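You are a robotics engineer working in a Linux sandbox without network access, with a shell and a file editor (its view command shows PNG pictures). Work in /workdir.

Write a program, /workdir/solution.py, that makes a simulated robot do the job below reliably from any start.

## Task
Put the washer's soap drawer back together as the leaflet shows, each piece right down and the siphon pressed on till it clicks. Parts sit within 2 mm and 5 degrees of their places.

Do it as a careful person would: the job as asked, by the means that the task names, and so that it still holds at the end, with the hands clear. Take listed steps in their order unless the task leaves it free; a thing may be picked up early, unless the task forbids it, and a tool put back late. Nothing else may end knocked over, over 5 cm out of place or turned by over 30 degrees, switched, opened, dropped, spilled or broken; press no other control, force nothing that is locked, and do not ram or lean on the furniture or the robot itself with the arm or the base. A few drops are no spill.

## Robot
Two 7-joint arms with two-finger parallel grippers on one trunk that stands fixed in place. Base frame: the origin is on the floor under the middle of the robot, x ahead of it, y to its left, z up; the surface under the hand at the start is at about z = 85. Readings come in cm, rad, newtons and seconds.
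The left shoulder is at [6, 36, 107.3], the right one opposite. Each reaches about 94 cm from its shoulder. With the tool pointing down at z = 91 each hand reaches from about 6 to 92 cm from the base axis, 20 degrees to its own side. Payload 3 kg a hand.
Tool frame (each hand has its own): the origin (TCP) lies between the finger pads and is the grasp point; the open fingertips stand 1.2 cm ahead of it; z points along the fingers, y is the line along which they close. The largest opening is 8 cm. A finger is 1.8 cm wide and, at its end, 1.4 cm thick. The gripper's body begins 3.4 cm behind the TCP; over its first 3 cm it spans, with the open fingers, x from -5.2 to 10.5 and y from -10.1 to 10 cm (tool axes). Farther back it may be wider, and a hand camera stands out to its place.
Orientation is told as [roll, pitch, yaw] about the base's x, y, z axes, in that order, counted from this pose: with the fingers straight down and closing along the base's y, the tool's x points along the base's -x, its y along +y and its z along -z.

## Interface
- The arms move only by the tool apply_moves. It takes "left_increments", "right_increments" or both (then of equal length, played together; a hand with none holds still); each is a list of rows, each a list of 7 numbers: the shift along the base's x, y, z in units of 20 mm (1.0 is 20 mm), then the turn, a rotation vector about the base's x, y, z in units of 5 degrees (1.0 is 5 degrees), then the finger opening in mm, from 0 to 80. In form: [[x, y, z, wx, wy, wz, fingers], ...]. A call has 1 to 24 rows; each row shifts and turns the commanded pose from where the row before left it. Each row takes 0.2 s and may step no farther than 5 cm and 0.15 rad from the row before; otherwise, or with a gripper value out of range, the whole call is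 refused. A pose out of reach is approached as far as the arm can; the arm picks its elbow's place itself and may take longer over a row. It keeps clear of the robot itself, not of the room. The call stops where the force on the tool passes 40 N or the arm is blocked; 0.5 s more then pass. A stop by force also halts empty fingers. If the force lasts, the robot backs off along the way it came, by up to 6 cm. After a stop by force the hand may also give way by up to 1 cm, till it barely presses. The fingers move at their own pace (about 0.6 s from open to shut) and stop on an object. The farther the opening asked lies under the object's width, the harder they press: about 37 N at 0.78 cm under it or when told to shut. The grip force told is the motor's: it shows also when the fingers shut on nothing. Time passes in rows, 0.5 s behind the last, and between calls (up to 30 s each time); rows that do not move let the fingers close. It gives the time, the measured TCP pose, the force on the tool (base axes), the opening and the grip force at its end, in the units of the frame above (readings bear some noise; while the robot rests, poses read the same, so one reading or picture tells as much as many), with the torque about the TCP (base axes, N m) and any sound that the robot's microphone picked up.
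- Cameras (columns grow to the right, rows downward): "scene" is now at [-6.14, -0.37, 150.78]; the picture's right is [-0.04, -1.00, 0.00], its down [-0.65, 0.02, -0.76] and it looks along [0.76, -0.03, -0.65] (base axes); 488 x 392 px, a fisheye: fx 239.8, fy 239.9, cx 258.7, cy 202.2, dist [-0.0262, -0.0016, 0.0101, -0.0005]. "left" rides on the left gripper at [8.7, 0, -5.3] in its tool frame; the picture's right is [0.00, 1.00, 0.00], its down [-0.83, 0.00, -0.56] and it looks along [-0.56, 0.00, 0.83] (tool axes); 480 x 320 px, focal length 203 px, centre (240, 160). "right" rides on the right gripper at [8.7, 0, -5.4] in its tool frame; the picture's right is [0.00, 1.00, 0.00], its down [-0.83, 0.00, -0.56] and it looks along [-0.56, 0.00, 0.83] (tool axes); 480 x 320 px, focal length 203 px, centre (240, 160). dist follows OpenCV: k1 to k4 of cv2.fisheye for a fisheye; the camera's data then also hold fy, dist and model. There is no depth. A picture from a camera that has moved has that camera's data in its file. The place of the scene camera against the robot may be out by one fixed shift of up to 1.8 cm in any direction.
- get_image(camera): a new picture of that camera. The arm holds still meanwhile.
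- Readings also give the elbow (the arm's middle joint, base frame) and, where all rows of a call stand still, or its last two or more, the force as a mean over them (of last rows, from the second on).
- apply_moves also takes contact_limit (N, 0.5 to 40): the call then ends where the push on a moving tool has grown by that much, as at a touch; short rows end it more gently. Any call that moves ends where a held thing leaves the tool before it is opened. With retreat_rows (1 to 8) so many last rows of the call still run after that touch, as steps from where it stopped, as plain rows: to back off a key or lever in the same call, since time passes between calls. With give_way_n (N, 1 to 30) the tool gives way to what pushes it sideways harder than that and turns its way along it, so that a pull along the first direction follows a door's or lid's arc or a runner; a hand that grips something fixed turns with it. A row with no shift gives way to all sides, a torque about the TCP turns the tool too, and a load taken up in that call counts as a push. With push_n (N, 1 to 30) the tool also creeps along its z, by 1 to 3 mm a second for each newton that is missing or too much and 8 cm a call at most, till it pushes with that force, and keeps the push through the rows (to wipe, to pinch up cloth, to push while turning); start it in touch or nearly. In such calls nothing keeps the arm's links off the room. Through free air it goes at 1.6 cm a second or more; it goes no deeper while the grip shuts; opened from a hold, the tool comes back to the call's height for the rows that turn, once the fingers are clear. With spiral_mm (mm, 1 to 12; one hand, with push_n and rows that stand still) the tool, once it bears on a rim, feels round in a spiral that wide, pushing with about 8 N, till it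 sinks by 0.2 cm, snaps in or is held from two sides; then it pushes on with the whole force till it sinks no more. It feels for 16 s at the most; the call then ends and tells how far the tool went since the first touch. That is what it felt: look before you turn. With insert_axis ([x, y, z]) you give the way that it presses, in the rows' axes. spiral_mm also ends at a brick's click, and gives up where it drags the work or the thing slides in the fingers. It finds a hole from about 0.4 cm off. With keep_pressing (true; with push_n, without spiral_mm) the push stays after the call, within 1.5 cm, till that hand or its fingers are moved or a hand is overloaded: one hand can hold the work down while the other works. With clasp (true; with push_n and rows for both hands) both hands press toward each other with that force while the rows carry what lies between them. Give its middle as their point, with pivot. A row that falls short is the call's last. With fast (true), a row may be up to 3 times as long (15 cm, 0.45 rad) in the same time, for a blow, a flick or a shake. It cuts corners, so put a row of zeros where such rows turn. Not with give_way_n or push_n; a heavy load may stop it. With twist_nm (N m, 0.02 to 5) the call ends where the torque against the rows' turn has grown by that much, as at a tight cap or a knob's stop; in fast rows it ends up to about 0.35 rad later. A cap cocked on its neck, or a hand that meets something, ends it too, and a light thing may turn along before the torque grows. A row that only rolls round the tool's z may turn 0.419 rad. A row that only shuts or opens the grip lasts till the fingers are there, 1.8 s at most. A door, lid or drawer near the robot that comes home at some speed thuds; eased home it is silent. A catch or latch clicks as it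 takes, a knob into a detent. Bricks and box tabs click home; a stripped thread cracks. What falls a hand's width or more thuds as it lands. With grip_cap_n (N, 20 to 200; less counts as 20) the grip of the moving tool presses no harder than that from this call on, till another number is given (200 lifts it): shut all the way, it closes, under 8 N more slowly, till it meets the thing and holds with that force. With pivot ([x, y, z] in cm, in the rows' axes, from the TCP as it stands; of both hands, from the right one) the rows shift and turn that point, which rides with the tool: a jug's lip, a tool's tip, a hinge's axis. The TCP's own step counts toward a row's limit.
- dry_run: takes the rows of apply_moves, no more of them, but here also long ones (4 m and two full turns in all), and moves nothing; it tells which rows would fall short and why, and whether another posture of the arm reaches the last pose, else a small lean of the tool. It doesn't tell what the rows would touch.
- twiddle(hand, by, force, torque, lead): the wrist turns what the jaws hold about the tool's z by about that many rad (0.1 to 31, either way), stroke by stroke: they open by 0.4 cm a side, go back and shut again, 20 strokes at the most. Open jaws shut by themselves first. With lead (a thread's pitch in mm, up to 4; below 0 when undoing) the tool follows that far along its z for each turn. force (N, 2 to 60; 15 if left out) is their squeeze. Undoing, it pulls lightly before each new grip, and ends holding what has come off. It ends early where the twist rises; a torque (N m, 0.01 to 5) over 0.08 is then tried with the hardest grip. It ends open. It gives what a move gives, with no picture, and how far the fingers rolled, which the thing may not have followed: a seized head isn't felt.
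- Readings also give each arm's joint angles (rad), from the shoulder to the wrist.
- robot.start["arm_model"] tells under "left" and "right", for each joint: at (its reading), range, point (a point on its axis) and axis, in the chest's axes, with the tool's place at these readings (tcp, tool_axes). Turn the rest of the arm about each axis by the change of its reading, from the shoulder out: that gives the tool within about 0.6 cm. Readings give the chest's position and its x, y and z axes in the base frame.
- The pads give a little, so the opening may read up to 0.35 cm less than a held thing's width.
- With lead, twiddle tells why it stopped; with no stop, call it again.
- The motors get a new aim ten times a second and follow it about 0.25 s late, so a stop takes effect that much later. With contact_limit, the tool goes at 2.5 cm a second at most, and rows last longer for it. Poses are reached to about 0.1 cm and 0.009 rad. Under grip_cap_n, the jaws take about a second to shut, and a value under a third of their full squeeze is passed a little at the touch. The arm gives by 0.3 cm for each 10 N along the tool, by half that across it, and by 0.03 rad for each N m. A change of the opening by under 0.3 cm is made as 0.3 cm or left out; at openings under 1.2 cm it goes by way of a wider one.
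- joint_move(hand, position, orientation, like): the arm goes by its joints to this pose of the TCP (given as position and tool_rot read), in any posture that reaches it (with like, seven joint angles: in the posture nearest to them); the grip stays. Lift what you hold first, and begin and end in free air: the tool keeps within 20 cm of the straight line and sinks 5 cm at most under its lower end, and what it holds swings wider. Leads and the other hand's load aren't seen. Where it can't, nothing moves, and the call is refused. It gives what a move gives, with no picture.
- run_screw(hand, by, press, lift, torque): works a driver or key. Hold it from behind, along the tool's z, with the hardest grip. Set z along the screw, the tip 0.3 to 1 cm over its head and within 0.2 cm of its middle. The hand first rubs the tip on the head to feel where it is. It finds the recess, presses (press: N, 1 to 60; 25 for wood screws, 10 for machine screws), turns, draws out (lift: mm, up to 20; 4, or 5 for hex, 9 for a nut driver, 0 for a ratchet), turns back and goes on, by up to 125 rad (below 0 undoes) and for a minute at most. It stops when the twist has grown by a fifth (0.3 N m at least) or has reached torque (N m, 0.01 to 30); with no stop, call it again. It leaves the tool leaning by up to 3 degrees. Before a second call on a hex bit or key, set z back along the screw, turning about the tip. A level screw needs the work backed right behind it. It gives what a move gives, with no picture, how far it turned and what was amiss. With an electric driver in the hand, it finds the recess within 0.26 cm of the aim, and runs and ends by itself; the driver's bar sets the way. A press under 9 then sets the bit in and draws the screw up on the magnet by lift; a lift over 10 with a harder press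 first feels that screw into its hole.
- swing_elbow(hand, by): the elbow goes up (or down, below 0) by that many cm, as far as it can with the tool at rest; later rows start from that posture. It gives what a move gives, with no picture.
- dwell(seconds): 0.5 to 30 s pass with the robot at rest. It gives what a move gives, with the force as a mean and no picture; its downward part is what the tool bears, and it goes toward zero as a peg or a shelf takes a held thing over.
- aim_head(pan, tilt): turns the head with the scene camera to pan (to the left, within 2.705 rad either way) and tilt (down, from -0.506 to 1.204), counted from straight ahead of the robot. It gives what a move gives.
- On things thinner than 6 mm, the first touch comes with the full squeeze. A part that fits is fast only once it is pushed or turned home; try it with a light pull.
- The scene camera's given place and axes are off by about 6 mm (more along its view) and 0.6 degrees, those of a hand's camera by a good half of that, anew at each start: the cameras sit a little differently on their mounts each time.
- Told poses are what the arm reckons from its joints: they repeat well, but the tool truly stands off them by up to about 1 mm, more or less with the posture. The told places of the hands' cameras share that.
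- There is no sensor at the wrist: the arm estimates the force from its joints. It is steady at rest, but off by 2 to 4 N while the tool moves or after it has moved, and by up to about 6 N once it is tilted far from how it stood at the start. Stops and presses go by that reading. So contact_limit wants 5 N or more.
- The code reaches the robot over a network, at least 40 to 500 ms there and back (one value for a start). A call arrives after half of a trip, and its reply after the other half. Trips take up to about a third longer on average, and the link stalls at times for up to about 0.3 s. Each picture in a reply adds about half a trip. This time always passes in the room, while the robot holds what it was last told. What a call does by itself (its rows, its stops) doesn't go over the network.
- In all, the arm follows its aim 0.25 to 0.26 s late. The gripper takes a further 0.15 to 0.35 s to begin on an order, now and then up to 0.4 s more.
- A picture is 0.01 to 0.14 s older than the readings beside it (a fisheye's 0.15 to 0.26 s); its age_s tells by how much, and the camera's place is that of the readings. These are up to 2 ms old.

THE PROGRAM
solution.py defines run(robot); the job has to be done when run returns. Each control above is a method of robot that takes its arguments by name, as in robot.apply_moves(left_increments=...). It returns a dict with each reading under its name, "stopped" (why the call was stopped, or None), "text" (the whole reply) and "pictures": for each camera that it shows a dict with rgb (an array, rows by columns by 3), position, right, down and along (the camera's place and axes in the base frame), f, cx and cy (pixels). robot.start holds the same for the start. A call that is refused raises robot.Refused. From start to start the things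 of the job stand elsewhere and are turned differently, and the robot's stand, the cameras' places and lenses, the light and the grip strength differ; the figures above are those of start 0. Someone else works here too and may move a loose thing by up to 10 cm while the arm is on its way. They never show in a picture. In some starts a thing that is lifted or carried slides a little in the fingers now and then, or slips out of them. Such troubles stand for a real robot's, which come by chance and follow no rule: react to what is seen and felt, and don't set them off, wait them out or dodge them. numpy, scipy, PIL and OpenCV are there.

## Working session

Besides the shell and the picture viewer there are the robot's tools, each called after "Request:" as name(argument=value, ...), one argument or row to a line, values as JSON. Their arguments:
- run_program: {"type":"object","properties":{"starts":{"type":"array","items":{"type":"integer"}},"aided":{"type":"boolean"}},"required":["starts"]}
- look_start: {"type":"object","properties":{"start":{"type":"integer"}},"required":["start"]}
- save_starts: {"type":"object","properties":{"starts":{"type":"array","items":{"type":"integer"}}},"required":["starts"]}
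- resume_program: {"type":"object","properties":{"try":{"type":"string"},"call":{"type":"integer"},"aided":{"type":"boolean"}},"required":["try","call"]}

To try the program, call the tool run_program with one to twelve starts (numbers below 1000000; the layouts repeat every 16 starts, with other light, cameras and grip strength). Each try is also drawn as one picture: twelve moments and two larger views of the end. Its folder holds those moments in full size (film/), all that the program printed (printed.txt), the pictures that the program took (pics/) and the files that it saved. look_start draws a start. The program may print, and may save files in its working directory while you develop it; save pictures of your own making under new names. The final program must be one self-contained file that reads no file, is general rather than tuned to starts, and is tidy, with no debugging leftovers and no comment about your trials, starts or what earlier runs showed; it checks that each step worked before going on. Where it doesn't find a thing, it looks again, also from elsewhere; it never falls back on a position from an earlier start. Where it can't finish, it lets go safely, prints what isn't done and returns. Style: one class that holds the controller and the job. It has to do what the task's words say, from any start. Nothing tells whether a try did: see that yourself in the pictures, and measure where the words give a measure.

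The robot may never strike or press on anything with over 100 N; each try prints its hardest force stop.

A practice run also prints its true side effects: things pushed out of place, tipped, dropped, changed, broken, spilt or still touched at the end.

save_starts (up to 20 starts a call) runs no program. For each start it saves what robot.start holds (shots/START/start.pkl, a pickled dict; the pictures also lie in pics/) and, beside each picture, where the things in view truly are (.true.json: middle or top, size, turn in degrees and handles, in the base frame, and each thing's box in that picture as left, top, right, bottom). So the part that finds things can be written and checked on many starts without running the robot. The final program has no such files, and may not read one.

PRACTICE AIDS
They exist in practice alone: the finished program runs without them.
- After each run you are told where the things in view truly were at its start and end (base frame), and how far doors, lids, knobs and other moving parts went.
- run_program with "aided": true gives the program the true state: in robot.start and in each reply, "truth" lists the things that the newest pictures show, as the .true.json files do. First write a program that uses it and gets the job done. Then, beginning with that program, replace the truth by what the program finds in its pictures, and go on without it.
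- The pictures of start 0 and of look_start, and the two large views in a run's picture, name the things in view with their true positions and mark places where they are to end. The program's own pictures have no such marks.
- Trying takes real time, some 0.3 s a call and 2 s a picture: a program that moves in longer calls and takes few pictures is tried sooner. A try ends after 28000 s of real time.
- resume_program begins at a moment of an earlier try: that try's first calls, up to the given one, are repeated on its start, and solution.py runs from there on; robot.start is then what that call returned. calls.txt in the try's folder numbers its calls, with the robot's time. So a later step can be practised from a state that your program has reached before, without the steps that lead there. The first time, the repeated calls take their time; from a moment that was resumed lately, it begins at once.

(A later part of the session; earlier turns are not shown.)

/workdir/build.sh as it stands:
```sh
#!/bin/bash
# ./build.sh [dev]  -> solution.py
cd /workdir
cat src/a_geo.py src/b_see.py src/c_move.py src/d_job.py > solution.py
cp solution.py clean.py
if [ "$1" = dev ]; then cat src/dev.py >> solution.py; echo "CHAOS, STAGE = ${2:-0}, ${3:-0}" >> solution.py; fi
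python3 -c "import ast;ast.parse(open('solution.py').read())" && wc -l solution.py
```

```bash
cd /workdir
./build.sh && cmp solution.py clean.py && awk 'length>120' solution.py | wc -l && python3 -m pyflakes solution.py 2>&1 | head; cp solution.py good_033.py; cp -r src src_v033; cat src/b_see.py
```

```text
1737 solution.py
0
python3.13: No module named pyflakes
class DrawerJob:
    """Finds the pieces, and fits them in the leaflet's order. A step that goes wrong raises
    RuntimeError, and the piece is then taken up again from wherever it is."""

    def __init__(self, robot):
        self.robot = robot
        self.state = robot.start
        self.aim = {hand: self.tool(hand) for hand in SIDES}
        self.opening = {hand: WIDE_OPEN for hand in SIDES}
        self.shoulder = {hand: np.add(robot.start["chest position"],
                                      robot.start["arm_model"][hand]["point"][0]) for hand in SIDES}
        self.lens = {hand: inverse(self.tool(hand)) @ self.told_camera(robot.start["pictures"][hand])
                     for hand in SIDES}
        self.mount_error = {hand: np.zeros(6) for hand in SIDES}
        self.gain = {}
        self.places = {}    # the poses of the things that lie about or sit in the drawer
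        self.site = None    # the pose of the kit board's mat as the survey left it
        self.stand = None   # the same for the drawer's shell
        self.held = None    # the piece in a hand: its name, the hand, the grasp and the mishaps since
        self.last_seen = {}
        self.failed = Counter()  # how often each hand, grasp or other move has been tried in vain
        self.misses = []    # the pieces that the fingers have missed since one was last moved
        self.doubted = []   # the pieces that a picture has missed in passing
        self.reserve = 1.0  # how much of the usual margin the plans keep
        self.clicked = False
        self.done = []

    # ------------------------------------------------------------------------ pictures

    @staticmethod
    def told_camera(picture):
        left, _, right = np.linalg.svd(np.column_stack([picture[k] for k in ("right", "down", "along")]))
        pose = shift(*picture["position"])
        pose[:3, :3] = left @ right
        return pose

    def take_view(self, camera):
        """A new picture, with all that is needed to project into it."""
        picture = self.robot.get_image(camera=camera)["pictures"][camera]
        hands = [hand_boxes(self.tool(hand), self.gap(hand)) if hand != camera
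                 else placed(self.tool(hand), fingers(self.gap(hand))) for hand in SIDES]
        view = Record(camera=camera, picture=picture, told=self.told_camera(picture),
                      error=np.zeros(6), hands=joined(hands))
        self.classify(view)
        return view

    def classify(self, view):
        """Marks how well each pixel matches each colour."""
        view.rgb = view.picture["rgb"].astype(np.float32) * self.gain.get(view.camera, np.float32(1))
        red, green, blue = cv2.split(cv2.GaussianBlur(view.rgb, (0, 0), 0.7) + 3)
        red, blue = red / green, blue / green
        neutral = ramp(blue, 0.8, 0.88) * ramp(blue, 1.26, 1.16)
        pale = neutral * ramp(red, 0.75, 0.81) * ramp(red, 1.2, 1.1)
        mossy = neutral * ramp(red, 0.85, 0.78) * ramp(red, 0.45, 0.55)
        view.match = {"blue": ramp(blue, 1.13, 1.3) * ramp(red / blue, 0.72, 0.6),
                      "green": mossy * ramp(green, 12, 24) * ramp(green, 150, 125),
                      "white": np.maximum(pale * ramp(green, 45, 65), neutral * ramp(green, 140, 170)),
                      "grey": pale * ramp(green, 30, 45) * ramp(green - 90 * ramp(blue / red, 1.17, 1.28), 130, 100)}

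    def balance_colours(self, views):
        """Takes the camera's colour cast and brightness out, going by the mat."""
        spots = carry(self.places["mat"], list(product(np.arange(-8.5, 9), np.arange(-27, 28), [0])))
        samples = []
        for view in views:
            pixels, inside = self.project(view, spots)
            column, row = pixels[inside].round().astype(int).T
            samples.append(view.picture["rgb"][row, column][view.match["green"][row, column] > 0.5])
        samples = np.vstack(samples) + 0.5
        if len(samples) > 50:
            tint = np.median(samples / samples[:, 1:2], axis=0)
            level = np.clip(80 / np.median(samples[:, 1]), 0.75, 1.35)
            self.gain[views[0].camera] = np.float32(level * np.array([0.69, 1, 1]) / tint)
        for view in views:
            self.classify(view)

    def camera_pose(self, view):
        return view.told @ twist(self.mount_error.get(view.camera, 0) + view.error)

    def project(self, view, points):
        """The pixels of points, and which of them lie in the picture."""
        picture = view.picture
        local = carry(inverse(self.camera_pose(view)), points)
        flat = local[:, :2] / np.maximum(local[:, 2:], 0.1)
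        if picture.get("model") == "fisheye":
            angle = np.arctan(np.linalg.norm(flat, axis=1, keepdims=True))
            flat = unit(flat) * angle * np.polyval([*picture["dist"][::-1], 1], angle ** 2)
        pixels = flat * [picture["f"], picture.get("fy", picture["f"])] + [picture["cx"], picture["cy"]] - 0.5
        size = np.array(picture["rgb"].shape[1::-1])
        return pixels, (local[:, 2] > 2) & (pixels > 3).all(1) & (pixels < size - 4).all(1)

    def beside_board(self, boxes):
        """Boxes of the workplace, which stay where they are if the kit board is dragged."""
        return placed(self.places["mat"] if self.site is None else self.site, boxes)

    def things(self, without=(), colour=None):
        """The boxes of the things whose places are known, or of those of one colour."""
        return joined(placed(pose, MODELS[name].boxes) for name, pose in self.places.items()
                      if name != "mat" and name not in without and colour in (None, MODELS[name].colour))

    def hidden(self, view, name, points):
        """Which points the view cannot tell about: covered, or with a like colour behind them."""
        eye = self.camera_pose(view)[:3, 3]
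        covers, backdrop = [view.hands, self.things([name])], [self.things([name], MODELS[name].colour)]
        if "mat" in self.places:
            covers += [placed(self.places["mat"], HOLDERS), self.beside_board(LEAFLET)]
            if MODELS[name].colour == "white":
                backdrop.append(self.beside_board(LEAFLET))
        return in_the_way(joined(covers), eye, points) | in_the_way(joined(backdrop), eye, points, beyond=True)

    def outline(self, view, name, pose):
        """The points of a thing's outline and marks that the view shows, their outward
        directions, and their kinds: 0 for an edge, 1 or -1 for a light or a dark line."""
        thing = MODELS[name]
        eye = carry(inverse(pose), self.camera_pose(view)[:3, 3])
        facing = np.einsum("nkj,nj->nk", thing.normals, thing.points - eye) < 0
        keep = facing[:, 0] != facing[:, 1]
        points = thing.points[keep]
        outward = unit(np.cross(points - eye, thing.along[keep]))
        outward *= np.sign((outward * thing.normals[keep].sum(1)).sum(1))[:, None]
        keep = thing.inner[keep] | ~pierces(thing.hulls, eye, points + 0.12 * outward)
        points, outward, kinds = points[keep], outward[keep], np.zeros(keep.sum())
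        if thing.marks:
            spots, along, signs = thing.marks
            keep = ~in_the_way(thing.boxes, eye, spots + 0.1 * Z)
            points, kinds = np.vstack([points, spots[keep]]), np.r_[kinds, signs[keep]]
            outward = np.vstack([outward, unit(np.cross(spots - eye, along))[keep]])
        points, outward = carry(pose, points), outward @ pose[:3, :3].T
        keep = self.project(view, points)[1]
        points, outward, kinds = points[keep], outward[keep], kinds[keep]
        both_sides = np.vstack([points + 0.15 * outward, points - 0.2 * outward])
        hidden = self.hidden(view, name, both_sides).reshape(2, -1).any(0)
        return points[~hidden], outward[~hidden], kinds[~hidden]

    def trace(self, view, name, pose, reach):
        """Looks for the real edge within reach pixels across each point of the outline."""
        points, outward, kinds = self.outline(view, name, pose)
        if not len(points):
            return None
        pixels = self.project(view, points)[0]
        eye = self.camera_pose(view)[:3, 3]
        along = unit(self.project(view, points + 0.02 * unit(np.cross(points - eye, outward)))[0] - pixels)
        across = along[:, ::-1] * [1, -1]
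        across *= np.sign(((self.project(view, points + 0.02 * outward)[0] - pixels) * across).sum(1))[:, None]
        steps = np.arange(-reach - 3, reach + 3.1, 0.5)
        grid = pixels[:, None] + steps[:, None] * across[:, None]

        def sample(image):
            return sum(cv2.remap(image, (grid + k * along[:, None]).astype(np.float32), None,
                                 cv2.INTER_LINEAR, borderMode=cv2.BORDER_REPLICATE) for k in (-1, 0, 1)) / 3

        colours, match = sample(view.rgb), sample(view.match[MODELS[name].colour])
        slope = 2 * gaussian_filter1d(colours, 1.2, axis=1, order=1)
        ridge = -4 * kinds[:, None] * gaussian_filter1d(colours.mean(2), 2.0, axis=1, order=2)
        edge = (kinds == 0)[:, None]
        if MODELS[name].colour == "blue":
            step = slope @ [0.6, 0.4, -1.0]
        else:
            step = np.linalg.norm(slope, axis=2) / np.sqrt(3)
        strength = np.where(edge, step, 2 * ridge)
        inside = np.maximum(np.roll(match, 3, axis=1), np.roll(match, 5, axis=1))
        outside = np.minimum(np.roll(match, -4, axis=1), np.roll(match, -6, axis=1))
        likely = np.where(edge, (0.05 + inside) * (1.25 - outside), 1.0)
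        peak = (strength >= np.roll(strength, 1, axis=1)) & (strength > np.roll(strength, -1, axis=1))
        worth = np.where(peak & (abs(steps) <= reach) & (strength > 2.5),
                         np.sqrt(abs(strength)) * likely * np.exp(-0.5 * (steps / reach) ** 2), 0)
        rows, best = np.arange(len(points)), np.clip(worth.argmax(1), 1, len(steps) - 2)
        before, at, after = (strength[rows, best + k] for k in (-1, 0, 1))
        offset = steps[best] + 0.25 * (before - after) / np.minimum(before - 2 * at + after, -1e-6)
        found = worth[rows, best] > 0.3
        return Record(points=carry(inverse(pose), points[found]), across=across[found], edge=edge[found, 0],
                      pixels=(pixels + offset[:, None] * across)[found], offset=offset[found],
                      likely=np.minimum(likely[rows, best][found], 1), strength=at[found], expected=len(points))

    def agreement(self, name, pose, views, outline_wanted=0):
        """The share of a thing's outline that the views bear out, counting at least so many points."""
        traces = [trace for trace in (self.trace(view, name, pose, 3) for view in views) if trace]
        hits = sum((np.exp(-0.5 * (trace.offset / 0.8) ** 2) * ramp(trace.likely, 0.05, 0.4)
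                    * ramp(trace.strength, 2.5, 6.5)).sum() for trace in traces)
        return hits / max(sum(trace.expected for trace in traces) + 5, outline_wanted)

    @staticmethod
    def guess(name, pose, spreads, frame=None):
        """A pose to be refined, and how far it may be off along and about the frame's axes."""
        if frame is None:
            frame = shift(*carry(pose, MODELS[name].middle))
        return Record(name=name, pose=pose, frame=frame, spreads=np.array(spreads, float))

    def refine(self, guesses, views, reaches=(8, 5, 3, 2), view_play=0.0, calibrate=False):
        """Fits things to the edges in the views, by robust least squares, and returns their poses.

        view_play: how far each view after the first may be out. calibrate: fit the mounts, too."""
        count, cameras = len(guesses), sorted({view.camera for view in views})
        spreads = [guess.spreads for guess in guesses]
        spreads += [np.repeat([1, 0.015], 3) * max(view_play * (k > 0 or calibrate), 1e-4)
                    for k in range(len(views))]
        spreads += [np.repeat([0.3, 0.006], 3) * (1 if calibrate else 1e-4) for _ in cameras]
        blocks = len(spreads)
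        spreads = np.r_[np.concatenate(spreads), np.full(count * len(views), 0.3)]
        values = np.zeros(len(spreads))
        if calibrate:
            values[6 * (count + len(views)):6 * blocks] = np.concatenate([self.mount_error[c] for c in cameras])

        def apply():
            sixes = values[:6 * blocks].reshape(-1, 6)
            for view, error in zip(views, sixes[count:]):
                view.error = error.copy()
            if calibrate:
                self.mount_error.update(zip(cameras, sixes[count + len(views):].copy()))
            return [guess.frame @ twist(six) @ inverse(guess.frame) @ guess.pose
                    for guess, six in zip(guesses, sixes)]

        poses = apply()
        for reach in reaches:
            traces = {(g, v): self.trace(views[v], guesses[g].name, poses[g], reach)
                      for g, v in product(range(count), range(len(views)))}
            for scale in (reach / 2.5, reach / 4, reach / 5):
                normal, pull = np.diag(spreads ** -2), values / spreads ** 2
                for (g, v), trace in traces.items():
                    if not trace or not len(trace.points):
                        continue
                    view, swell = views[v], 6 * blocks + g * len(views) + v
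                    camera, points = self.camera_pose(view), carry(poses[g], trace.points)
                    miss = ((self.project(view, points)[0] - trace.pixels) * trace.across).sum(1)
                    miss += values[swell] * trace.edge
                    local = carry(inverse(camera), points)
                    slope = np.column_stack([trace.across, -(trace.across * local[:, :2]).sum(1) / local[:, 2]])
                    slope *= view.picture["f"] / local[:, 2:]
                    to_frame = inverse(guesses[g].frame)
                    own = slope @ (to_frame @ camera)[:3, :3].T
                    by_camera = -np.hstack([slope, np.cross(local, slope)])
                    jacobian = np.zeros((len(miss), len(values)))
                    jacobian[:, 6 * g:6 * g + 6] = np.hstack(
                        [own, np.cross(carry(to_frame, points) - values[6 * g:6 * g + 3], own)])
                    for block in (count + v, count + len(views) + cameras.index(view.camera)):
                        jacobian[:, 6 * block:6 * block + 6] = by_camera
                    jacobian[:, swell] = trace.edge
                    weight = (0.3 + 0.7 * trace.likely) / (1 + (miss / scale) ** 2) ** 2 / max(scale, 0.6) ** 2
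                    normal += jacobian.T @ (jacobian * weight[:, None])
                    pull += jacobian.T @ (weight * miss)
                values -= np.linalg.solve(normal, pull)
                poses = apply()
        return poses

    def matches(self, name, views, spots):
        """For each view, how well each spot has a thing's colour; nan where the view cannot tell."""
        matches = np.full((len(views), len(spots)), np.nan, np.float32)
        motley = joined(self.beside_board(boxes) for boxes in (LEAFLET, OFF_TABLE) if "mat" in self.places)
        for match, view in zip(matches, views):
            pixels, shown = self.project(view, spots)
            shown[shown] = ~(self.hidden(view, name, spots[shown])
                             | in_the_way(motley, view.told[:3, 3], spots[shown], beyond=True))
            column, row = pixels[shown].round().astype(int).T
            match[shown] = view.match[MODELS[name].colour][row, column]
        return matches

    @staticmethod
    def template(name, pose, height, cell):
        """A filter that answers to a thing's cross section with free space round it."""
        thing = MODELS[name]
        size = int(np.linalg.norm(carry(pose, thing.corners)[:, :2], axis=1).max() / cell) + 5
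        inner = np.zeros((2 * size + 1,) * 2, np.uint8)
        for frame, half in zip(*placed(pose, thing.boxes)):
            ends = carry(frame, np.array(list(product((-1, 1), repeat=3))) * half)
            if name == "shell" or ends[:, 2].min() - 0.3 < height < ends[:, 2].max() + 0.3:
                cv2.fillConvexPoly(inner, cv2.convexHull(np.int32((ends[:, 1::-1] / cell + size) * 16)), 1, shift=4)
        outer = cv2.dilate(inner, np.ones((7, 7))) - inner
        return np.float32(inner / inner.sum() - outer / outer.sum())

    def candidates(self, name, views, middle, extent, floors, yaws, count):
        """Rough poses of a thing: so many for each way that it can lie on each of the floors."""
        thing, cell, poses = MODELS[name], 0.4, []
        xs, ys = (np.arange(at - far, at + far, cell) for at, far in zip(middle, extent))
        for (rest, height), floor in product(thing.rests, floors):
            lying = shift(*-carry(rest, thing.middle)[:2], -carry(rest, thing.corners)[:, 2].min()) @ rest
            spots = np.stack(np.meshgrid(xs, ys, [floor + height], indexing="ij"), -1).reshape(-1, 3)
            space = np.nan_to_num(np.fmin.reduce(self.matches(name, views, spots)) - 0.4).reshape(len(xs), len(ys))
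            found, distinct = [], []
            for yaw in yaws:
                score = cv2.filter2D(space, -1, self.template(name, turn(z=yaw) @ lying, height, cell),
                                     borderType=cv2.BORDER_CONSTANT)
                for _ in range(2):
                    i, j = np.unravel_index(score.argmax(), score.shape)
                    found.append((score[i, j], shift(xs[i], ys[j], floor) @ turn(z=yaw) @ lying))
                    score[max(i - 8, 0):i + 9, max(j - 8, 0):j + 9] = -1
            for score, pose in sorted(found, key=lambda entry: -entry[0]):
                if score > 0.2 and len(distinct) < count and all(
                        min(self.mismatch(name, pose, alike) for alike in (other, half_turned(other, thing.middle))) > 2
                        for other in distinct):
                    distinct.append(pose)
            poses += distinct
        return poses

    def tumbled(self, name, views, middle, count=12):
        """Rough poses of a piece that may lean any way: those that best fill what has its colour."""
        thing, cell, shape = MODELS[name], 0.4, np.array([90, 90, 36])
        corner = np.r_[middle[:2] - cell * shape[:2] / 2, TABLE_HEIGHT - 2 * cell]
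        spots = corner + cell * np.indices(shape).reshape(3, -1).T
        votes = np.nansum(self.matches(name, views, spots) - 0.6, axis=0) / len(views)
        space = np.where(spots[:, 2] > TABLE_HEIGHT - cell, votes, -0.4).reshape(shape)
        centres = np.argsort(-gaussian_filter(np.maximum(space, 0), 2.0), axis=None)[:1200]
        centres = np.column_stack(np.unravel_index(centres, shape))
        padded = np.pad(gaussian_filter(space, 0.6), 24, constant_values=-0.2)
        strides = np.array(padded.strides) // padded.itemsize
        rim = (thing.points - thing.middle)[::len(thing.points) // 50]
        probes = np.vstack([rim - 0.3 * unit(rim), rim + 0.9 * unit(rim)])
        weights, found, poses = np.repeat([1.0, -0.7], len(rim)), [], []
        for rotation in Rotation.random(3000, random_state=0):
            offsets = np.rint(rotation.apply(probes) / cell).astype(int) @ strides
            scores = padded.take(((centres + 24) @ strides)[:, None] + offsets) @ weights
            found.append((scores.max(), corner + cell * centres[scores.argmax()], rotation))
        for _, centre, rotation in sorted(found, key=lambda entry: -entry[0]):
            pose = twist([*centre, *rotation.as_rotvec()]) @ shift(*-thing.middle)
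            if len(poses) < count and all(self.mismatch(name, pose, other) > 2 for other in poses):
                poses.append(pose)
        return poses

    @staticmethod
    def mismatch(name, pose, other):
        """How far the corners of a thing lie apart between two poses, at the most."""
        thing = MODELS[name]
        corners = np.outer([0, 6.8], Z) if name == "siphon" else thing.corners
        spins = (0, 180) if name in ("gate", "divider") else (0,)
        return min(np.linalg.norm(carry(pose @ turn(z=spin), corners) - carry(other, corners), axis=1).max()
                   for spin in spins)

    @staticmethod
    def flipped(name, pose):
        """The poses that are easily taken for this one: turned half round about each of a piece's axes."""
        return [pose @ turn_about(MODELS[name].middle[2] * Z, *180 * axis) for axis in (X, Y, Z)]

    def best_fit(self, name, poses, views, spreads, frame=None, reaches=(9, 6, 4, 3, 2), outline_wanted=0):
        """Refines each of the poses, and returns the best with its agreement. That is less for a
        loose piece that would be sunk in the table or hang in the air."""
        best = None, 0.0
        for pose in poses:
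            pose, = self.refine([self.guess(name, pose, spreads, frame)], views, reaches)
            agreement = self.agreement(name, pose, views, outline_wanted)
            if name in ORDER and not self.held:
                boxes, supports = placed(pose, MODELS[name].boxes), joined([self.ground(), self.obstacles([name])])
                agreement -= 0.3 * max(-clearance(boxes, self.ground()) - 0.25, clearance(boxes, supports) - 0.4, 0)
            best = max(best, (pose, agreement), key=lambda entry: entry[1])
        return best
```

Request:
run_program(
  starts=[4171,4188,4205,4222,4239,4256,4273,4290,4307,4324],
)

```text
start 4171: the program ran to its end; ended at 962 s after 505 calls; force stops 0; side effects: none; picture: runs/033_start4171/film.png
truly, at the start (base frame, cm): liquid gate middle [55.3, 16.5, 89.4], turned -90.0 degrees; drawer divider middle [63.8, 16.5, 89.4], turned -90.0 degrees; softener cover middle [54.7, -17.4, 87.3], turned 178.0 degrees; drawer front middle [60.7, 21.8, 89.6], turned -72.0 degrees; softener siphon middle [61.7, -25.1, 87.0], turned -149.0 degrees; button press lever middle [84.3, -15.1, 114.2], turned to -0.0 degrees (shut 0.0, open 45.0); leaflet middle [76.7, 15.0, 99.7], turned -90.0 degrees; press ram middle [85.0, -12.0, 99.8], slid to -0.0 (shut 0.0, open 5.2); laundry brush middle [56.0, 38.0, 87.1], turned -80.0 degrees; print key middle [86.0, 42.0, 95.7], slid to -0.0 (shut 0.0, open 0.3); soap drawer shell middle [60.5, -0.2, 88.6], turned -90.0 degrees; printer switch middle [86.3, 48.0, 96.5], turned to -0.0 degrees (shut 0.0, open 50.0); drawer kit board middle [60.5, 1.0, 86.2], turned -90.0 degrees; ultrasonic timer middle [80.7, -36.5, 89.6], turned to 0.0 degrees (shut 0.0, open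 270.0); laundry soap bar middle [56.0, 55.0, 86.7], turned -75.0 degrees; laundry scale tare button middle [73.7, 59.6, 88.1], slid to -0.0 (shut 0.0, open 0.2)
truly, at the end (base frame, cm): liquid gate middle [58.1, -3.7, 89.8], turned -90.0 degrees; drawer divider middle [63.5, -0.2, 89.8], turned -90.0 degrees; softener cover middle [63.5, -5.3, 91.7], turned -90.0 degrees; drawer front middle [60.4, 10.3, 89.8], turned -90.0 degrees; softener siphon middle [63.5, -7.4, 90.1], turned 172.0 degrees; laundry brush middle [56.0, 38.0, 87.1], turned -80.0 degrees; button blank middle [56.0, -48.0, 85.9], turned -90.0 degrees; laundry soap bar middle [56.0, 55.0, 86.7], turned -75.0 degrees; button blank middle [56.0, -52.0, 85.9], turned -90.0 degrees; button tray middle [58.0, -52.0, 86.2], turned -90.0 degrees; button blank middle [56.0, -56.0, 85.9], turned -90.0 degrees; belt buckle middle [60.5, -49.0, 85.7], turned -90.0 degrees; belt buckle middle [60.5, -55.0, 85.7], turned -90.0 degrees; ink pad middle [56.5, -68.0, 85.8], turned -90.0 degrees; plastic jug middle [58.0, 70.9, 91.3], turned 90.0 degrees; ultrasonic timer middle [80.7, -36.5, 89.6], turned to 0.0 degrees (shut 0.0, open 270.0)
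truly, parts that move: button press lever turns from 0 (shut) to 45 (open) degrees: -0 at the start, -0 to -0 on the way, -0 at the end; press ram slides from 0 (shut) to 52 (open) mm: -0 at the start, -0 to -0 on the way, -0 at the end; print key slides from 0 (shut) to 3 (open) mm: -0 at the start, -0 to -0 on the way, -0 at the end; printer switch turns from 0 (shut) to 50 (open) degrees: -0 at the start, -0 to -0 on the way, -0 at the end; ultrasonic timer turns from 0 (shut) to 270 (open) degrees: 0 at the start, 0 to 0 on the way, 0 at the end; laundry scale tare button slides from 0 (shut) to 2 (open) mm: -0 at the start, -0 to -0 on the way, -0 at the end; sealer arm turns from -28 (shut) to 0 (open) degrees: -28 at the start, -28 to -28 on the way, -28 at the end; till key 1 slides from 0 (shut) to 3 (open) mm: -0 at the start, -0 to -0 on the way, -0 at the end
Setback: the siphon has slipped out of the fingers.
Setback: the front has slipped out of the fingers.
Setback: the front has slipped out of the fingers.
The drawer is back together.

start 4188: the program ran to its end; ended at 814 s after 375 calls; force stops 0; side effects: none; picture: runs/033_start4188/film.png
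truly, at the start (base frame, cm): liquid gate middle [60.3, 11.5, 89.4], turned -90.0 degrees; drawer divider middle [68.8, 11.5, 89.4], turned -90.0 degrees; softener cover middle [62.3, -30.1, 87.3], turned 41.0 degrees; drawer front middle [65.4, 8.4, 89.6], turned -94.0 degrees; softener siphon middle [71.5, -18.6, 87.0], turned -130.0 degrees; laundry brush middle [61.0, 33.0, 87.1], turned -80.0 degrees; leaflet middle [81.7, 10.0, 99.7], turned -90.0 degrees; button blank middle [61.0, -53.0, 85.9], turned -90.0 degrees; button press lever middle [89.3, -20.1, 114.2], turned to -0.0 degrees (shut 0.0, open 45.0); laundry soap bar middle [61.0, 50.0, 86.7], turned -75.0 degrees; soap drawer shell middle [65.5, -5.2, 88.6], turned -90.0 degrees; belt buckle middle [65.5, -54.0, 85.7], turned -90.0 degrees; button blank middle [61.0, -57.0, 85.9], turned -90.0 degrees; button tray middle [63.0, -57.0, 86.2], turned -90.0 degrees; drawer kit board middle [65.5, -4.0, 86.2], turned -90.0 degrees; press ram middle [90.0, -17.0, 99.8], slid to -0.0 (shut 0.0, open 5.2)
truly, at the end (base frame, cm): liquid gate middle [63.2, -8.6, 89.8], turned 90.0 degrees; drawer divider middle [68.5, -5.1, 89.8], turned -90.0 degrees; softener cover middle [68.6, -10.1, 91.7], turned -90.0 degrees; drawer front middle [65.5, 5.4, 89.8], turned -90.0 degrees; softener siphon middle [68.6, -12.2, 90.1], turned -36.0 degrees; laundry brush middle [61.0, 33.0, 87.1], turned -80.0 degrees; button blank middle [61.0, -53.0, 85.9], turned -90.0 degrees; laundry soap bar middle [61.0, 50.0, 86.7], turned -75.0 degrees; button blank middle [61.0, -57.0, 85.9], turned -90.0 degrees; button tray middle [63.0, -57.0, 86.2], turned -90.0 degrees; button blank middle [61.0, -61.0, 85.9], turned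 -90.0 degrees; belt buckle middle [65.5, -54.0, 85.7], turned -90.0 degrees; belt buckle middle [65.5, -60.0, 85.7], turned -90.0 degrees; ink pad middle [61.5, -73.0, 85.8], turned -90.0 degrees; plastic jug middle [63.0, 65.9, 91.3], turned 90.0 degrees; ultrasonic timer middle [85.7, -41.5, 89.6], turned to 0.0 degrees (shut 0.0, open 270.0)
truly, parts that move: button press lever turns from 0 (shut) to 45 (open) degrees: -0 at the start, -0 to -0 on the way, -0 at the end; press ram slides from 0 (shut) to 52 (open) mm: -0 at the start, -0 to -0 on the way, -0 at the end; laundry scale tare button slides from 0 (shut) to 2 (open) mm: -0 at the start, -0 to -0 on the way, -0 at the end; print key slides from 0 (shut) to 3 (open) mm: -0 at the start, -0 to -0 on the way, -0 at the end; printer switch turns from 0 (shut) to 50 (open) degrees: -0 at the start, -0 to -0 on the way, -0 at the end; ultrasonic timer turns from 0 (shut) to 270 (open) degrees: 0 at the start, 0 to 0 on the way, 0 at the end; sealer arm turns from -28 (shut) to 0 (open) degrees: -28 at the start, -28 to -28 on the way, -28 at the end
The drawer is back together.

start 4205: the program ran to its end; ended at 947 s after 462 calls; force stops 0; side effects: none; picture: runs/033_start4205/film.png
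truly, at the start (base frame, cm): liquid gate middle [60.3, 11.5, 89.4], turned -90.0 degrees; drawer divider middle [68.8, 11.5, 89.4], turned -90.0 degrees; softener cover middle [58.2, -26.2, 87.3], turned 95.0 degrees; drawer front middle [69.3, 23.4, 89.6], turned 6.0 degrees; softener siphon middle [74.6, -14.2, 87.0], turned -18.0 degrees; leaflet middle [81.7, 10.0, 99.7], turned -90.0 degrees; laundry brush middle [61.0, 33.0, 87.1], turned -80.0 degrees; soap drawer shell middle [65.5, -5.2, 88.6], turned -90.0 degrees; drawer kit board middle [65.5, -4.0, 86.2], turned -90.0 degrees; button press lever middle [89.3, -20.1, 114.2], turned to -0.0 degrees (shut 0.0, open 45.0); laundry soap bar middle [61.0, 50.0, 86.7], turned -75.0 degrees
truly, at the end (base frame, cm): liquid gate middle [63.0, -8.7, 89.8], turned -90.0 degrees; drawer divider middle [68.3, -5.2, 89.8], turned -90.0 degrees; softener cover middle [68.4, -10.4, 91.7], turned -90.0 degrees; drawer front middle [65.5, 5.3, 89.8], turned -90.0 degrees; softener siphon middle [68.4, -12.4, 90.1], turned -32.0 degrees; laundry brush middle [61.0, 33.0, 87.1], turned -80.0 degrees; button blank middle [61.0, -53.0, 85.9], turned -90.0 degrees; laundry soap bar middle [61.0, 50.0, 86.7], turned -75.0 degrees; button blank middle [61.0, -57.0, 85.9], turned -90.0 degrees; button tray middle [63.0, -57.0, 86.2], turned -90.0 degrees; button blank middle [61.0, -61.0, 85.9], turned -90.0 degrees; belt buckle middle [65.5, -54.0, 85.7], turned -90.0 degrees; belt buckle middle [65.5, -60.0, 85.7], turned -90.0 degrees; ink pad middle [61.5, -73.0, 85.8], turned -90.0 degrees; plastic jug middle [63.0, 65.9, 91.3], turned 90.0 degrees; ultrasonic timer middle [85.7, -41.5, 89.6], turned to 0.0 degrees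 (shut 0.0, open 270.0)
truly, parts that move: button press lever turns from 0 (shut) to 45 (open) degrees: -0 at the start, -0 to -0 on the way, -0 at the end; laundry scale tare button slides from 0 (shut) to 2 (open) mm: -0 at the start, -0 to -0 on the way, -0 at the end; press ram slides from 0 (shut) to 52 (open) mm: -0 at the start, -0 to -0 on the way, -0 at the end; ultrasonic timer turns from 0 (shut) to 270 (open) degrees: 0 at the start, 0 to 0 on the way, 0 at the end; till key 2 slides from 0 (shut) to 3 (open) mm: -0 at the start, -0 to -0 on the way, -0 at the end; sealer arm turns from -28 (shut) to 0 (open) degrees: -28 at the start, -28 to -28 on the way, -28 at the end; printer switch turns from 0 (shut) to 50 (open) degrees: -0 at the start, -0 to -0 on the way, -0 at the end
Setback: the gate has not gone home.
Setback: the divider has slipped out of the fingers.
Setback: the siphon is not to be made out between the fingers.
Setback: the siphon has slipped out of the fingers.
The drawer is back together.

start 4222: the program ran to its end; ended at 638 s after 338 calls; force stops 0; side effects: none; picture: runs/033_start4222/film.png
truly, at the start (base frame, cm): liquid gate middle [65.3, 11.5, 89.4], turned -90.0 degrees; drawer divider middle [73.8, 11.5, 89.4], turned -90.0 degrees; softener cover middle [62.9, -24.4, 87.3], turned -111.0 degrees; drawer front middle [63.7, 18.2, 89.6], turned 115.0 degrees; softener siphon middle [79.3, -26.2, 87.0], turned 3.0 degrees; soap drawer shell middle [70.5, -5.2, 88.6], turned -90.0 degrees; button press lever middle [94.3, -20.1, 114.2], turned to -0.0 degrees (shut 0.0, open 45.0); drawer kit board middle [70.5, -4.0, 86.2], turned -90.0 degrees; button blank middle [66.0, -53.0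, 85.9], turned -90.0 degrees; press ram middle [95.0, -17.0, 99.8], slid to -0.0 (shut 0.0, open 5.2); laundry brush middle [66.0, 33.0, 87.1], turned -80.0 degrees; belt buckle middle [70.5, -54.0, 85.7], turned -90.0 degrees; button blank middle [66.0, -57.0, 85.9], turned -90.0 degrees; button tray middle [68.0, -57.0, 86.2], turned -90.0 degrees; ultrasonic timer middle [90.7, -41.5, 89.6], turned to 0.0 degrees (shut 0.0, open 270.0); button blank middle [66.0, -61.0, 85.9], turned -90.0 degrees
truly, at the end (base frame, cm): liquid gate middle [68.3, -8.7, 89.8], turned -90.0 degrees; drawer divider middle [73.6, -5.2, 89.8], turned -90.0 degrees; softener cover middle [73.6, -10.3, 91.7], turned -90.0 degrees; drawer front middle [70.5, 5.2, 89.8], turned -90.0 degrees; softener siphon middle [73.6, -12.4, 90.1], turned 150.0 degrees; laundry brush middle [66.0, 33.0, 87.1], turned -80.0 degrees; button blank middle [66.0, -53.0, 85.9], turned -90.0 degrees; laundry soap bar middle [66.0, 50.0, 86.7], turned -75.0 degrees; button blank middle [66.0, -57.0, 85.9], turned -90.0 degrees; button tray middle [68.0, -57.0, 86.2], turned -90.0 degrees; button blank middle [66.0, -61.0, 85.9], turned -90.0 degrees; belt buckle middle [70.5, -54.0, 85.7], turned -90.0 degrees; belt buckle middle [70.5, -60.0, 85.7], turned -90.0 degrees; ink pad middle [66.5, -73.0, 85.8], turned -90.0 degrees; plastic jug middle [68.0, 65.9, 91.3], turned 90.0 degrees; paid stamp middle [66.0, -83.0, 88.9], turned -90.0 degrees
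truly, parts that move: button press lever turns from 0 (shut) to 45 (open) degrees: -0 at the start, -0 to -0 on the way, -0 at the end; press ram slides from 0 (shut) to 52 (open) mm: -0 at the start, -0 to -0 on the way, -0 at the end; ultrasonic timer turns from 0 (shut) to 270 (open) degrees: 0 at the start, 0 to 0 on the way, 0 at the end; sealer arm turns from -28 (shut) to 0 (open) degrees: -28 at the start, -28 to -28 on the way, -28 at the end; printer switch turns from 0 (shut) to 50 (open) degrees: -0 at the start, -0 to -0 on the way, -0 at the end; till key 2 slides from 0 (shut) to 3 (open) mm: -0 at the start, -0 to -0 on the way, -0 at the end; till key 3 slides from 0 (shut) to 3 (open) mm: -0 at the start, -0 to -0 on the way, -0 at the end; till key 6 slides from 0 (shut) to 3 (open) mm: -0 at the start, -0 to -0 on the way, -0 at the end
Setback: the siphon has slipped out of the fingers.
The drawer is back together.

start 4239: the program ran to its end; ended at 838 s after 427 calls; force stops 0; side effects: none; picture: runs/033_start4239/film.png
truly, at the start (base frame, cm): liquid gate middle [60.3, 16.5, 89.4], turned -90.0 degrees; drawer divider middle [68.8, 16.5, 89.4], turned -90.0 degrees; softener cover middle [70.3, -27.7, 87.2], turned -16.0 degrees; drawer front middle [61.4, 19.5, 89.6], turned 92.0 degrees; softener siphon middle [60.9, -15.2, 87.0], turned 130.0 degrees; leaflet middle [81.7, 15.0, 99.7], turned -90.0 degrees; laundry brush middle [61.0, 38.0, 87.1], turned -80.0 degrees; soap drawer shell middle [65.5, -0.2, 88.6], turned -90.0 degrees; button press lever middle [89.3, -15.1, 114.2], turned to -0.0 degrees (shut 0.0, open 45.0); drawer kit board middle [65.5, 1.0, 86.2], turned -90.0 degrees; print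 key middle [91.0, 42.0, 95.7], slid to -0.0 (shut 0.0, open 0.3); press ram middle [90.0, -12.0, 99.8], slid to -0.0 (shut 0.0, open 5.2); laundry soap bar middle [61.0, 55.0, 86.7], turned -75.0 degrees
truly, at the end (base frame, cm): liquid gate middle [63.1, -3.7, 89.8], turned -91.0 degrees; drawer divider middle [68.4, -0.2, 89.8], turned -90.0 degrees; softener cover middle [68.5, -5.4, 91.7], turned -90.0 degrees; drawer front middle [65.5, 10.3, 89.8], turned -90.0 degrees; softener siphon middle [68.5, -7.4, 90.1], turned -177.0 degrees; laundry brush middle [61.0, 38.0, 87.1], turned -80.0 degrees; button blank middle [61.0, -48.0, 85.9], turned -90.0 degrees; button blank middle [61.0, -52.0, 85.9], turned -90.0 degrees; button tray middle [63.0, -52.0, 86.2], turned -90.0 degrees; button blank middle [61.0, -56.0, 85.9], turned -90.0 degrees; laundry soap bar middle [61.0, 55.0, 86.7], turned -75.0 degrees; belt buckle middle [65.5, -49.0, 85.7], turned -90.0 degrees; belt buckle middle [65.5, -55.0, 85.7], turned -90.0 degrees; ink pad middle [61.5, -68.0, 85.8], turned -90.0 degrees; plastic jug middle [63.0, 70.9, 91.3], turned 90.0 degrees; paid stamp middle [61.0, -78.0, 88.9], turned -90.0 degrees
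truly, parts that move: button press lever turns from 0 (shut) to 45 (open) degrees: -0 at the start, -0 to -0 on the way, -0 at the end; print key slides from 0 (shut) to 3 (open) mm: -0 at the start, -0 to -0 on the way, -0 at the end; press ram slides from 0 (shut) to 52 (open) mm: -0 at the start, -0 to -0 on the way, -0 at the end; laundry scale tare button slides from 0 (shut) to 2 (open) mm: -0 at the start, -0 to -0 on the way, -0 at the end; ultrasonic timer turns from 0 (shut) to 270 (open) degrees: 0 at the start, 0 to 0 on the way, 0 at the end; sealer arm turns from -28 (shut) to 0 (open) degrees: -28 at the start, -28 to -28 on the way, -28 at the end; till drawer slides from 0 (shut) to 140 (open) mm: 0 at the start, 0 to 0 on the way, 0 at the end
The drawer is back together.

start 4256: the program ran to its end; ended at 874 s after 484 calls; force stops 0; side effects: none; picture: runs/033_start4256/film.png
truly, at the start (base frame, cm): liquid gate middle [50.3, 11.5, 89.4], turned -90.0 degrees; drawer divider middle [58.8, 11.5, 89.4], turned -90.0 degrees; softener cover middle [66.2, -31.9, 86.8], turned 20.0 degrees; drawer front middle [49.9, 19.7, 89.6], turned 135.0 degrees; softener siphon middle [53.3, -25.0, 87.0], turned 168.0 degrees; button press lever middle [79.3, -20.1, 114.2], turned to -0.0 degrees (shut 0.0, open 45.0); leaflet middle [71.7, 10.0, 99.7], turned -90.0 degrees; laundry brush middle [51.0, 33.0, 87.1], turned -80.0 degrees; press ram middle [80.0, -17.0, 99.8], slid to -0.0 (shut 0.0, open 5.2); print key middle [81.0, 37.0, 95.7], slid to -0.0 (shut 0.0, open 0.3); soap drawer shell middle [55.5, -5.2, 88.6], turned -90.0 degrees; ultrasonic timer middle [75.7, -41.5, 89.6], turned to 0.0 degrees (shut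 0.0, open 270.0); laundry soap bar middle [51.0, 50.0, 86.7], turned -75.0 degrees; drawer kit board middle [55.5, -4.0, 86.2], turned -90.0 degrees; button blank middle [51.0, -53.0, 85.9], turned -90.0 degrees; laundry scale tare button middle [68.7, 54.6, 88.1], slid to -0.0 (shut 0.0, open 0.2)
truly, at the end (base frame, cm): liquid gate middle [53.4, -8.9, 89.8], turned -90.0 degrees; drawer divider middle [58.7, -5.4, 89.8], turned -89.0 degrees; softener cover middle [58.7, -10.4, 91.7], turned -90.0 degrees; drawer front middle [55.6, 5.2, 89.8], turned -90.0 degrees; softener siphon middle [58.7, -12.5, 90.1], turned -126.0 degrees; laundry brush middle [51.0, 33.0, 87.1], turned -80.0 degrees; button blank middle [51.0, -53.0, 85.9], turned -90.0 degrees; laundry soap bar middle [51.0, 50.0, 86.7], turned -75.0 degrees; button blank middle [51.0, -57.0, 85.9], turned -90.0 degrees; button tray middle [53.0, -57.0, 86.2], turned -90.0 degrees; button blank middle [51.0, -61.0, 85.9], turned -90.0 degrees; belt buckle middle [55.5, -54.0, 85.7], turned -90.0 degrees; belt buckle middle [55.5, -60.0, 85.7], turned -90.0 degrees; ink pad middle [51.5, -73.0, 85.8], turned -90.0 degrees; ultrasonic timer middle [75.7, -41.5, 89.6], turned to 0.0 degrees (shut 0.0, open 270.0); paid stamp middle [51.0, -83.0, 88.9], turned -90.0 degrees
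truly, parts that move: button press lever turns from 0 (shut) to 45 (open) degrees: -0 at the start, -0 to -0 on the way, -0 at the end; press ram slides from 0 (shut) to 52 (open) mm: -0 at the start, -0 to -0 on the way, -0 at the end; print key slides from 0 (shut) to 3 (open) mm: -0 at the start, -0 to -0 on the way, -0 at the end; ultrasonic timer turns from 0 (shut) to 270 (open) degrees: 0 at the start, 0 to 0 on the way, 0 at the end; laundry scale tare button slides from 0 (shut) to 2 (open) mm: -0 at the start, -0 to -0 on the way, -0 at the end; till key 1 slides from 0 (shut) to 3 (open) mm: -0 at the start, -0 to -0 on the way, -0 at the end; sealer arm turns from -28 (shut) to 0 (open) degrees: -28 at the start, -28 to -28 on the way, -28 at the end
Setback: not where it was: siphon.
Setback: the siphon has slipped out of the fingers.
Setback: the right hand was stopped: out of reach.
Setback: it found no way there; nothing moved.
Setback: it found no way there; nothing moved.
Setback: the cover does not sit in its place.
The drawer is back together.

start 4273: the program ran to its end; ended at 641 s after 346 calls; force stops 0; side effects: none; picture: runs/033_start4273/film.png
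truly, at the start (base frame, cm): liquid gate middle [75.3, 21.5, 89.4], turned -90.0 degrees; drawer divider middle [83.8, 21.5, 89.4], turned -90.0 degrees; softener cover middle [75.2, -11.9, 87.3], turned -46.0 degrees; drawer front middle [81.3, 28.7, 89.6], turned -49.0 degrees; softener siphon middle [81.5, -20.8, 87.0], turned 6.0 degrees; button blank middle [76.0, -43.0, 85.9], turned -90.0 degrees; laundry brush middle [76.0, 43.0, 87.1], turned -80.0 degrees; soap drawer shell middle [80.5, 4.8, 88.6], turned -90.0 degrees; button blank middle [76.0, -47.0, 85.9], turned -90.0 degrees; belt buckle middle [80.5, -44.0, 85.7], turned -90.0 degrees; button tray middle [78.0, -47.0, 86.2], turned -90.0 degrees; drawer kit board middle [80.5, 6.0, 86.2], turned -90.0 degrees
truly, at the end (base frame, cm): liquid gate middle [78.3, 1.3, 89.8], turned -91.0 degrees; drawer divider middle [83.6, 4.7, 89.8], turned -91.0 degrees; softener cover middle [83.6, -0.5, 91.7], turned -91.0 degrees; drawer front middle [80.8, 15.2, 89.8], turned -91.0 degrees; softener siphon middle [83.6, -2.6, 90.1], turned 171.0 degrees; laundry brush middle [76.0, 43.0, 87.1], turned -80.0 degrees; button blank middle [76.0, -43.0, 85.9], turned -90.0 degrees; laundry soap bar middle [76.0, 60.0, 86.7], turned -75.0 degrees; button blank middle [76.0, -47.0, 85.9], turned -90.0 degrees; button blank middle [76.0, -51.0, 85.9], turned -90.0 degrees; button tray middle [78.0, -47.0, 86.2], turned -90.0 degrees; belt buckle middle [80.5, -44.0, 85.7], turned -90.0 degrees; belt buckle middle [80.5, -50.0, 85.7], turned -90.0 degrees; ink pad middle [76.5, -63.0, 85.8], turned -90.0 degrees
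truly, parts that move: button press lever turns from 0 (shut) to 45 (open) degrees: -0 at the start, -0 to -0 on the way, -0 at the end; press ram slides from 0 (shut) to 52 (open) mm: -0 at the start, -0 to -0 on the way, -0 at the end; ultrasonic timer turns from 0 (shut) to 270 (open) degrees: 0 at the start, 0 to 0 on the way, 0 at the end; sealer arm turns from -28 (shut) to 0 (open) degrees: -28 at the start, -28 to -28 on the way, -28 at the end; printer switch turns from 0 (shut) to 50 (open) degrees: -0 at the start, -0 to -0 on the way, -0 at the end
Setback: the gate has slipped out of the fingers.
Setback: the left hand was stopped: stopped in row 2 (left hand): the arm was blocked; the commanded pose is now the measured one.
The drawer is back together.

start 4290: the program ran to its end; ended at 806 s after 447 calls; force stops 0; side effects: none; picture: runs/033_start4290/film.png
truly, at the start (base frame, cm): liquid gate middle [65.3, 21.5, 89.4], turned -90.0 degrees; drawer divider middle [73.8, 21.5, 89.4], turned -90.0 degrees; softener cover middle [64.1, -22.9, 87.2], turned -51.0 degrees; drawer front middle [72.5, 28.9, 89.6], turned -56.0 degrees; softener siphon middle [78.9, -4.5, 87.0], turned 86.0 degrees; laundry brush middle [66.0, 43.0, 87.1], turned -80.0 degrees; button press lever middle [94.3, -10.1, 114.2], turned to -0.0 degrees (shut 0.0, open 45.0); soap drawer shell middle [70.5, 4.8, 88.6], turned -90.0 degrees; laundry soap bar middle [66.0, 60.0, 86.7], turned -75.0 degrees; drawer kit board middle [70.5, 6.0, 86.2], turned -90.0 degrees; press ram middle [95.0, -7.0, 99.8], slid to -0.0 (shut 0.0, open 5.2); leaflet middle [86.7, 20.0, 99.7], turned -90.0 degrees; button blank middle [66.0, -43.0, 85.9],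 turned -90.0 degrees; ultrasonic timer middle [90.7, -31.5, 89.6], turned to 0.0 degrees (shut 0.0, open 270.0); belt buckle middle [70.5, -44.0, 85.7], turned -90.0 degrees; button blank middle [66.0, -47.0, 85.9], turned -90.0 degrees
truly, at the end (base frame, cm): liquid gate middle [68.1, 1.3, 89.8], turned -89.0 degrees; drawer divider middle [73.4, 4.9, 89.8], turned -89.0 degrees; softener cover middle [73.4, -0.3, 91.7], turned -90.0 degrees; drawer front middle [70.3, 15.4, 89.8], turned -90.0 degrees; softener siphon middle [73.5, -2.3, 90.1], turned -140.0 degrees; laundry brush middle [66.0, 43.0, 87.1], turned -80.0 degrees; button blank middle [66.0, -43.0, 85.9], turned -90.0 degrees; laundry soap bar middle [66.0, 60.0, 86.7], turned -75.0 degrees; button blank middle [66.0, -47.0, 85.9], turned -90.0 degrees; button tray middle [68.0, -47.0, 86.2], turned -90.0 degrees; button blank middle [66.0, -51.0, 85.9], turned -90.0 degrees; belt buckle middle [70.5, -44.0, 85.7], turned -90.0 degrees; belt buckle middle [70.5, -50.0, 85.7], turned -90.0 degrees; ink pad middle [66.5, -63.0, 85.8], turned -90.0 degrees; plastic jug middle [68.0, 75.9, 91.3], turned 90.0 degrees
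truly, parts that move: button press lever turns from 0 (shut) to 45 (open) degrees: -0 at the start, -0 to -0 on the way, -0 at the end; press ram slides from 0 (shut) to 52 (open) mm: -0 at the start, -0 to -0 on the way, -0 at the end; ultrasonic timer turns from 0 (shut) to 270 (open) degrees: 0 at the start, 0 to 0 on the way, 0 at the end; laundry scale tare button slides from 0 (shut) to 2 (open) mm: -0 at the start, -0 to -0 on the way, -0 at the end; sealer arm turns from -28 (shut) to 0 (open) degrees: -28 at the start, -28 to -28 on the way, -28 at the end; printer switch turns from 0 (shut) to 50 (open) degrees: -0 at the start, -0 to -0 on the way, -0 at the end
Setback: the siphon has slipped out of the fingers.
Setback: not where it was: siphon.
Setback: the cover has slipped out of the fingers.
Setback: the cover has not gone home.
The drawer is back together.

start 4307: the program ran to its end; ended at 1096 s after 609 calls; force stops 0; side effects: none; picture: runs/033_start4307/film.png
truly, at the start (base frame, cm): liquid gate middle [65.3, 11.5, 89.4], turned -90.0 degrees; drawer divider middle [73.8, 11.5, 89.4], turned -90.0 degrees; softener cover middle [63.3, -31.2, 87.4], turned 46.0 degrees; drawer front middle [62.3, 20.7, 89.6], turned -68.0 degrees; softener siphon middle [87.3, -27.5, 85.9], turned -11.0 degrees; laundry brush middle [66.0, 33.0, 87.1], turned -80.0 degrees; button blank middle [66.0, -53.0, 85.9], turned -90.0 degrees; leaflet middle [86.7, 10.0, 99.7], turned -90.0 degrees; button press lever middle [94.3, -20.1, 114.2], turned to -0.0 degrees (shut 0.0, open 45.0); belt buckle middle [70.5, -54.0, 85.7], turned -90.0 degrees; button blank middle [66.0, -57.0, 85.9], turned -90.0 degrees; soap drawer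 shell middle [70.5, -5.2, 88.6], turned -90.0 degrees; button tray middle [68.0, -57.0, 86.2], turned -90.0 degrees; laundry soap bar middle [66.0, 50.0, 86.7], turned -75.0 degrees; drawer kit board middle [70.5, -4.0, 86.2], turned -90.0 degrees; button blank middle [66.0, -61.0, 85.9], turned -90.0 degrees
truly, at the end (base frame, cm): liquid gate middle [68.1, -8.7, 89.8], turned -90.0 degrees; drawer divider middle [73.5, -5.2, 89.8], turned -90.0 degrees; softener cover middle [73.5, -10.3, 91.7], turned -90.0 degrees; drawer front middle [70.5, 5.3, 89.8], turned -90.0 degrees; softener siphon middle [73.5, -12.4, 90.1], turned 6.0 degrees; laundry brush middle [66.0, 33.0, 87.1], turned -80.0 degrees; button blank middle [66.0, -53.0, 85.9], turned -90.0 degrees; laundry soap bar middle [66.0, 50.0, 86.7], turned -75.0 degrees; button blank middle [66.0, -57.0, 85.9], turned -90.0 degrees; button tray middle [68.0, -57.0, 86.2], turned -90.0 degrees; button blank middle [66.0, -61.0, 85.9], turned -90.0 degrees; belt buckle middle [70.5, -54.0, 85.7], turned -90.0 degrees; belt buckle middle [70.5, -60.0, 85.7], turned -90.0 degrees; ink pad middle [66.5, -73.0, 85.8], turned -90.0 degrees; plastic jug middle [68.0, 65.9, 91.3], turned 90.0 degrees
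truly, parts that move: button press lever turns from 0 (shut) to 45 (open) degrees: -0 at the start, -0 to -0 on the way, -0 at the end; press ram slides from 0 (shut) to 52 (open) mm: -0 at the start, -0 to -0 on the way, -0 at the end; ultrasonic timer turns from 0 (shut) to 270 (open) degrees: 0 at the start, 0 to 0 on the way, 0 at the end; laundry scale tare button slides from 0 (shut) to 2 (open) mm: -0 at the start, -0 to -0 on the way, -0 at the end; sealer arm turns from -28 (shut) to 0 (open) degrees: -28 at the start, -28 to -28 on the way, -28 at the end; printer switch turns from 0 (shut) to 50 (open) degrees: -0 at the start, -0 to -0 on the way, -0 at the end; till drawer slides from 0 (shut) to 140 (open) mm: 0 at the start, 0 to 0 on the way, 0 at the end; till key 1 slides from 0 (shut) to 3 (open) mm: -0 at the start, -0 to -0 on the way, -0 at the end
Setback: the divider has slipped out of the fingers.
Setback: the fingers missed the divider.
Setback: the cover has not gone home.
Setback: the cover has not gone home.
Setback: the cover has not gone home.
The drawer is back together.

start 4324: the program ran to its end; ended at 562 s after 305 calls; force stops 0; side effects: none; picture: runs/033_start4324/film.png
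truly, at the start (base frame, cm): liquid gate middle [60.3, 6.5, 89.4], turned -90.0 degrees; drawer divider middle [68.8, 6.5, 89.4], turned -90.0 degrees; softener cover middle [64.8, -35.1, 87.3], turned -104.0 degrees; drawer front middle [54.7, 10.0, 89.4], turned -86.0 degrees; softener siphon middle [73.6, -24.4, 87.0], turned 134.0 degrees; leaflet middle [81.7, 5.0, 99.7], turned -90.0 degrees; laundry brush middle [61.0, 28.0, 87.1], turned -80.0 degrees; button press lever middle [89.3, -25.1, 114.2], turned to -0.0 degrees (shut 0.0, open 45.0); soap drawer shell middle [65.5, -10.2, 88.6], turned -90.0 degrees; drawer kit board middle [65.5, -9.0, 86.2], turned -90.0 degrees; press ram middle [90.0, -22.0, 99.8], slid to -0.0 (shut 0.0, open 5.2); laundry soap bar middle [61.0, 45.0, 86.7], turned -75.0 degrees
truly, at the end (base frame, cm): liquid gate middle [63.0, -13.7, 89.8], turned 90.0 degrees; drawer divider middle [68.5, -10.2, 89.8], turned -90.0 degrees; softener cover middle [68.5, -15.3, 91.7], turned -90.0 degrees; drawer front middle [65.5, 0.3, 89.8], turned -90.0 degrees; softener siphon middle [68.4, -17.4, 90.1], turned 167.0 degrees; laundry brush middle [61.0, 28.0, 87.1], turned -80.0 degrees; button blank middle [61.0, -58.0, 85.9], turned -90.0 degrees; laundry soap bar middle [61.0, 45.0, 86.7], turned -75.0 degrees; button blank middle [61.0, -62.0, 85.9], turned -90.0 degrees; button tray middle [63.0, -62.0, 86.2], turned -90.0 degrees; button blank middle [61.0, -66.0, 85.9], turned -90.0 degrees; belt buckle middle [65.5, -59.0, 85.7], turned -90.0 degrees; belt buckle middle [65.5, -65.0, 85.7], turned -90.0 degrees; ink pad middle [61.5, -78.0, 85.8], turned -90.0 degrees; plastic jug middle [63.0, 60.9, 91.3], turned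 90.0 degrees; ultrasonic timer middle [85.7, -46.5, 89.6], turned to 0.0 degrees (shut 0.0, open 270.0)
truly, parts that move: button press lever turns from 0 (shut) to 45 (open) degrees: -0 at the start, -0 to -0 on the way, -0 at the end; press ram slides from 0 (shut) to 52 (open) mm: -0 at the start, -0 to -0 on the way, -0 at the end; laundry scale tare button slides from 0 (shut) to 2 (open) mm: -0 at the start, -0 to -0 on the way, -0 at the end; ultrasonic timer turns from 0 (shut) to 270 (open) degrees: 0 at the start, 0 to 0 on the way, 0 at the end; sealer arm turns from -28 (shut) to 0 (open) degrees: -28 at the start, -28 to -28 on the way, -28 at the end; printer switch turns from 0 (shut) to 50 (open) degrees: -0 at the start, -0 to -0 on the way, -0 at the end
The drawer is back together.
```

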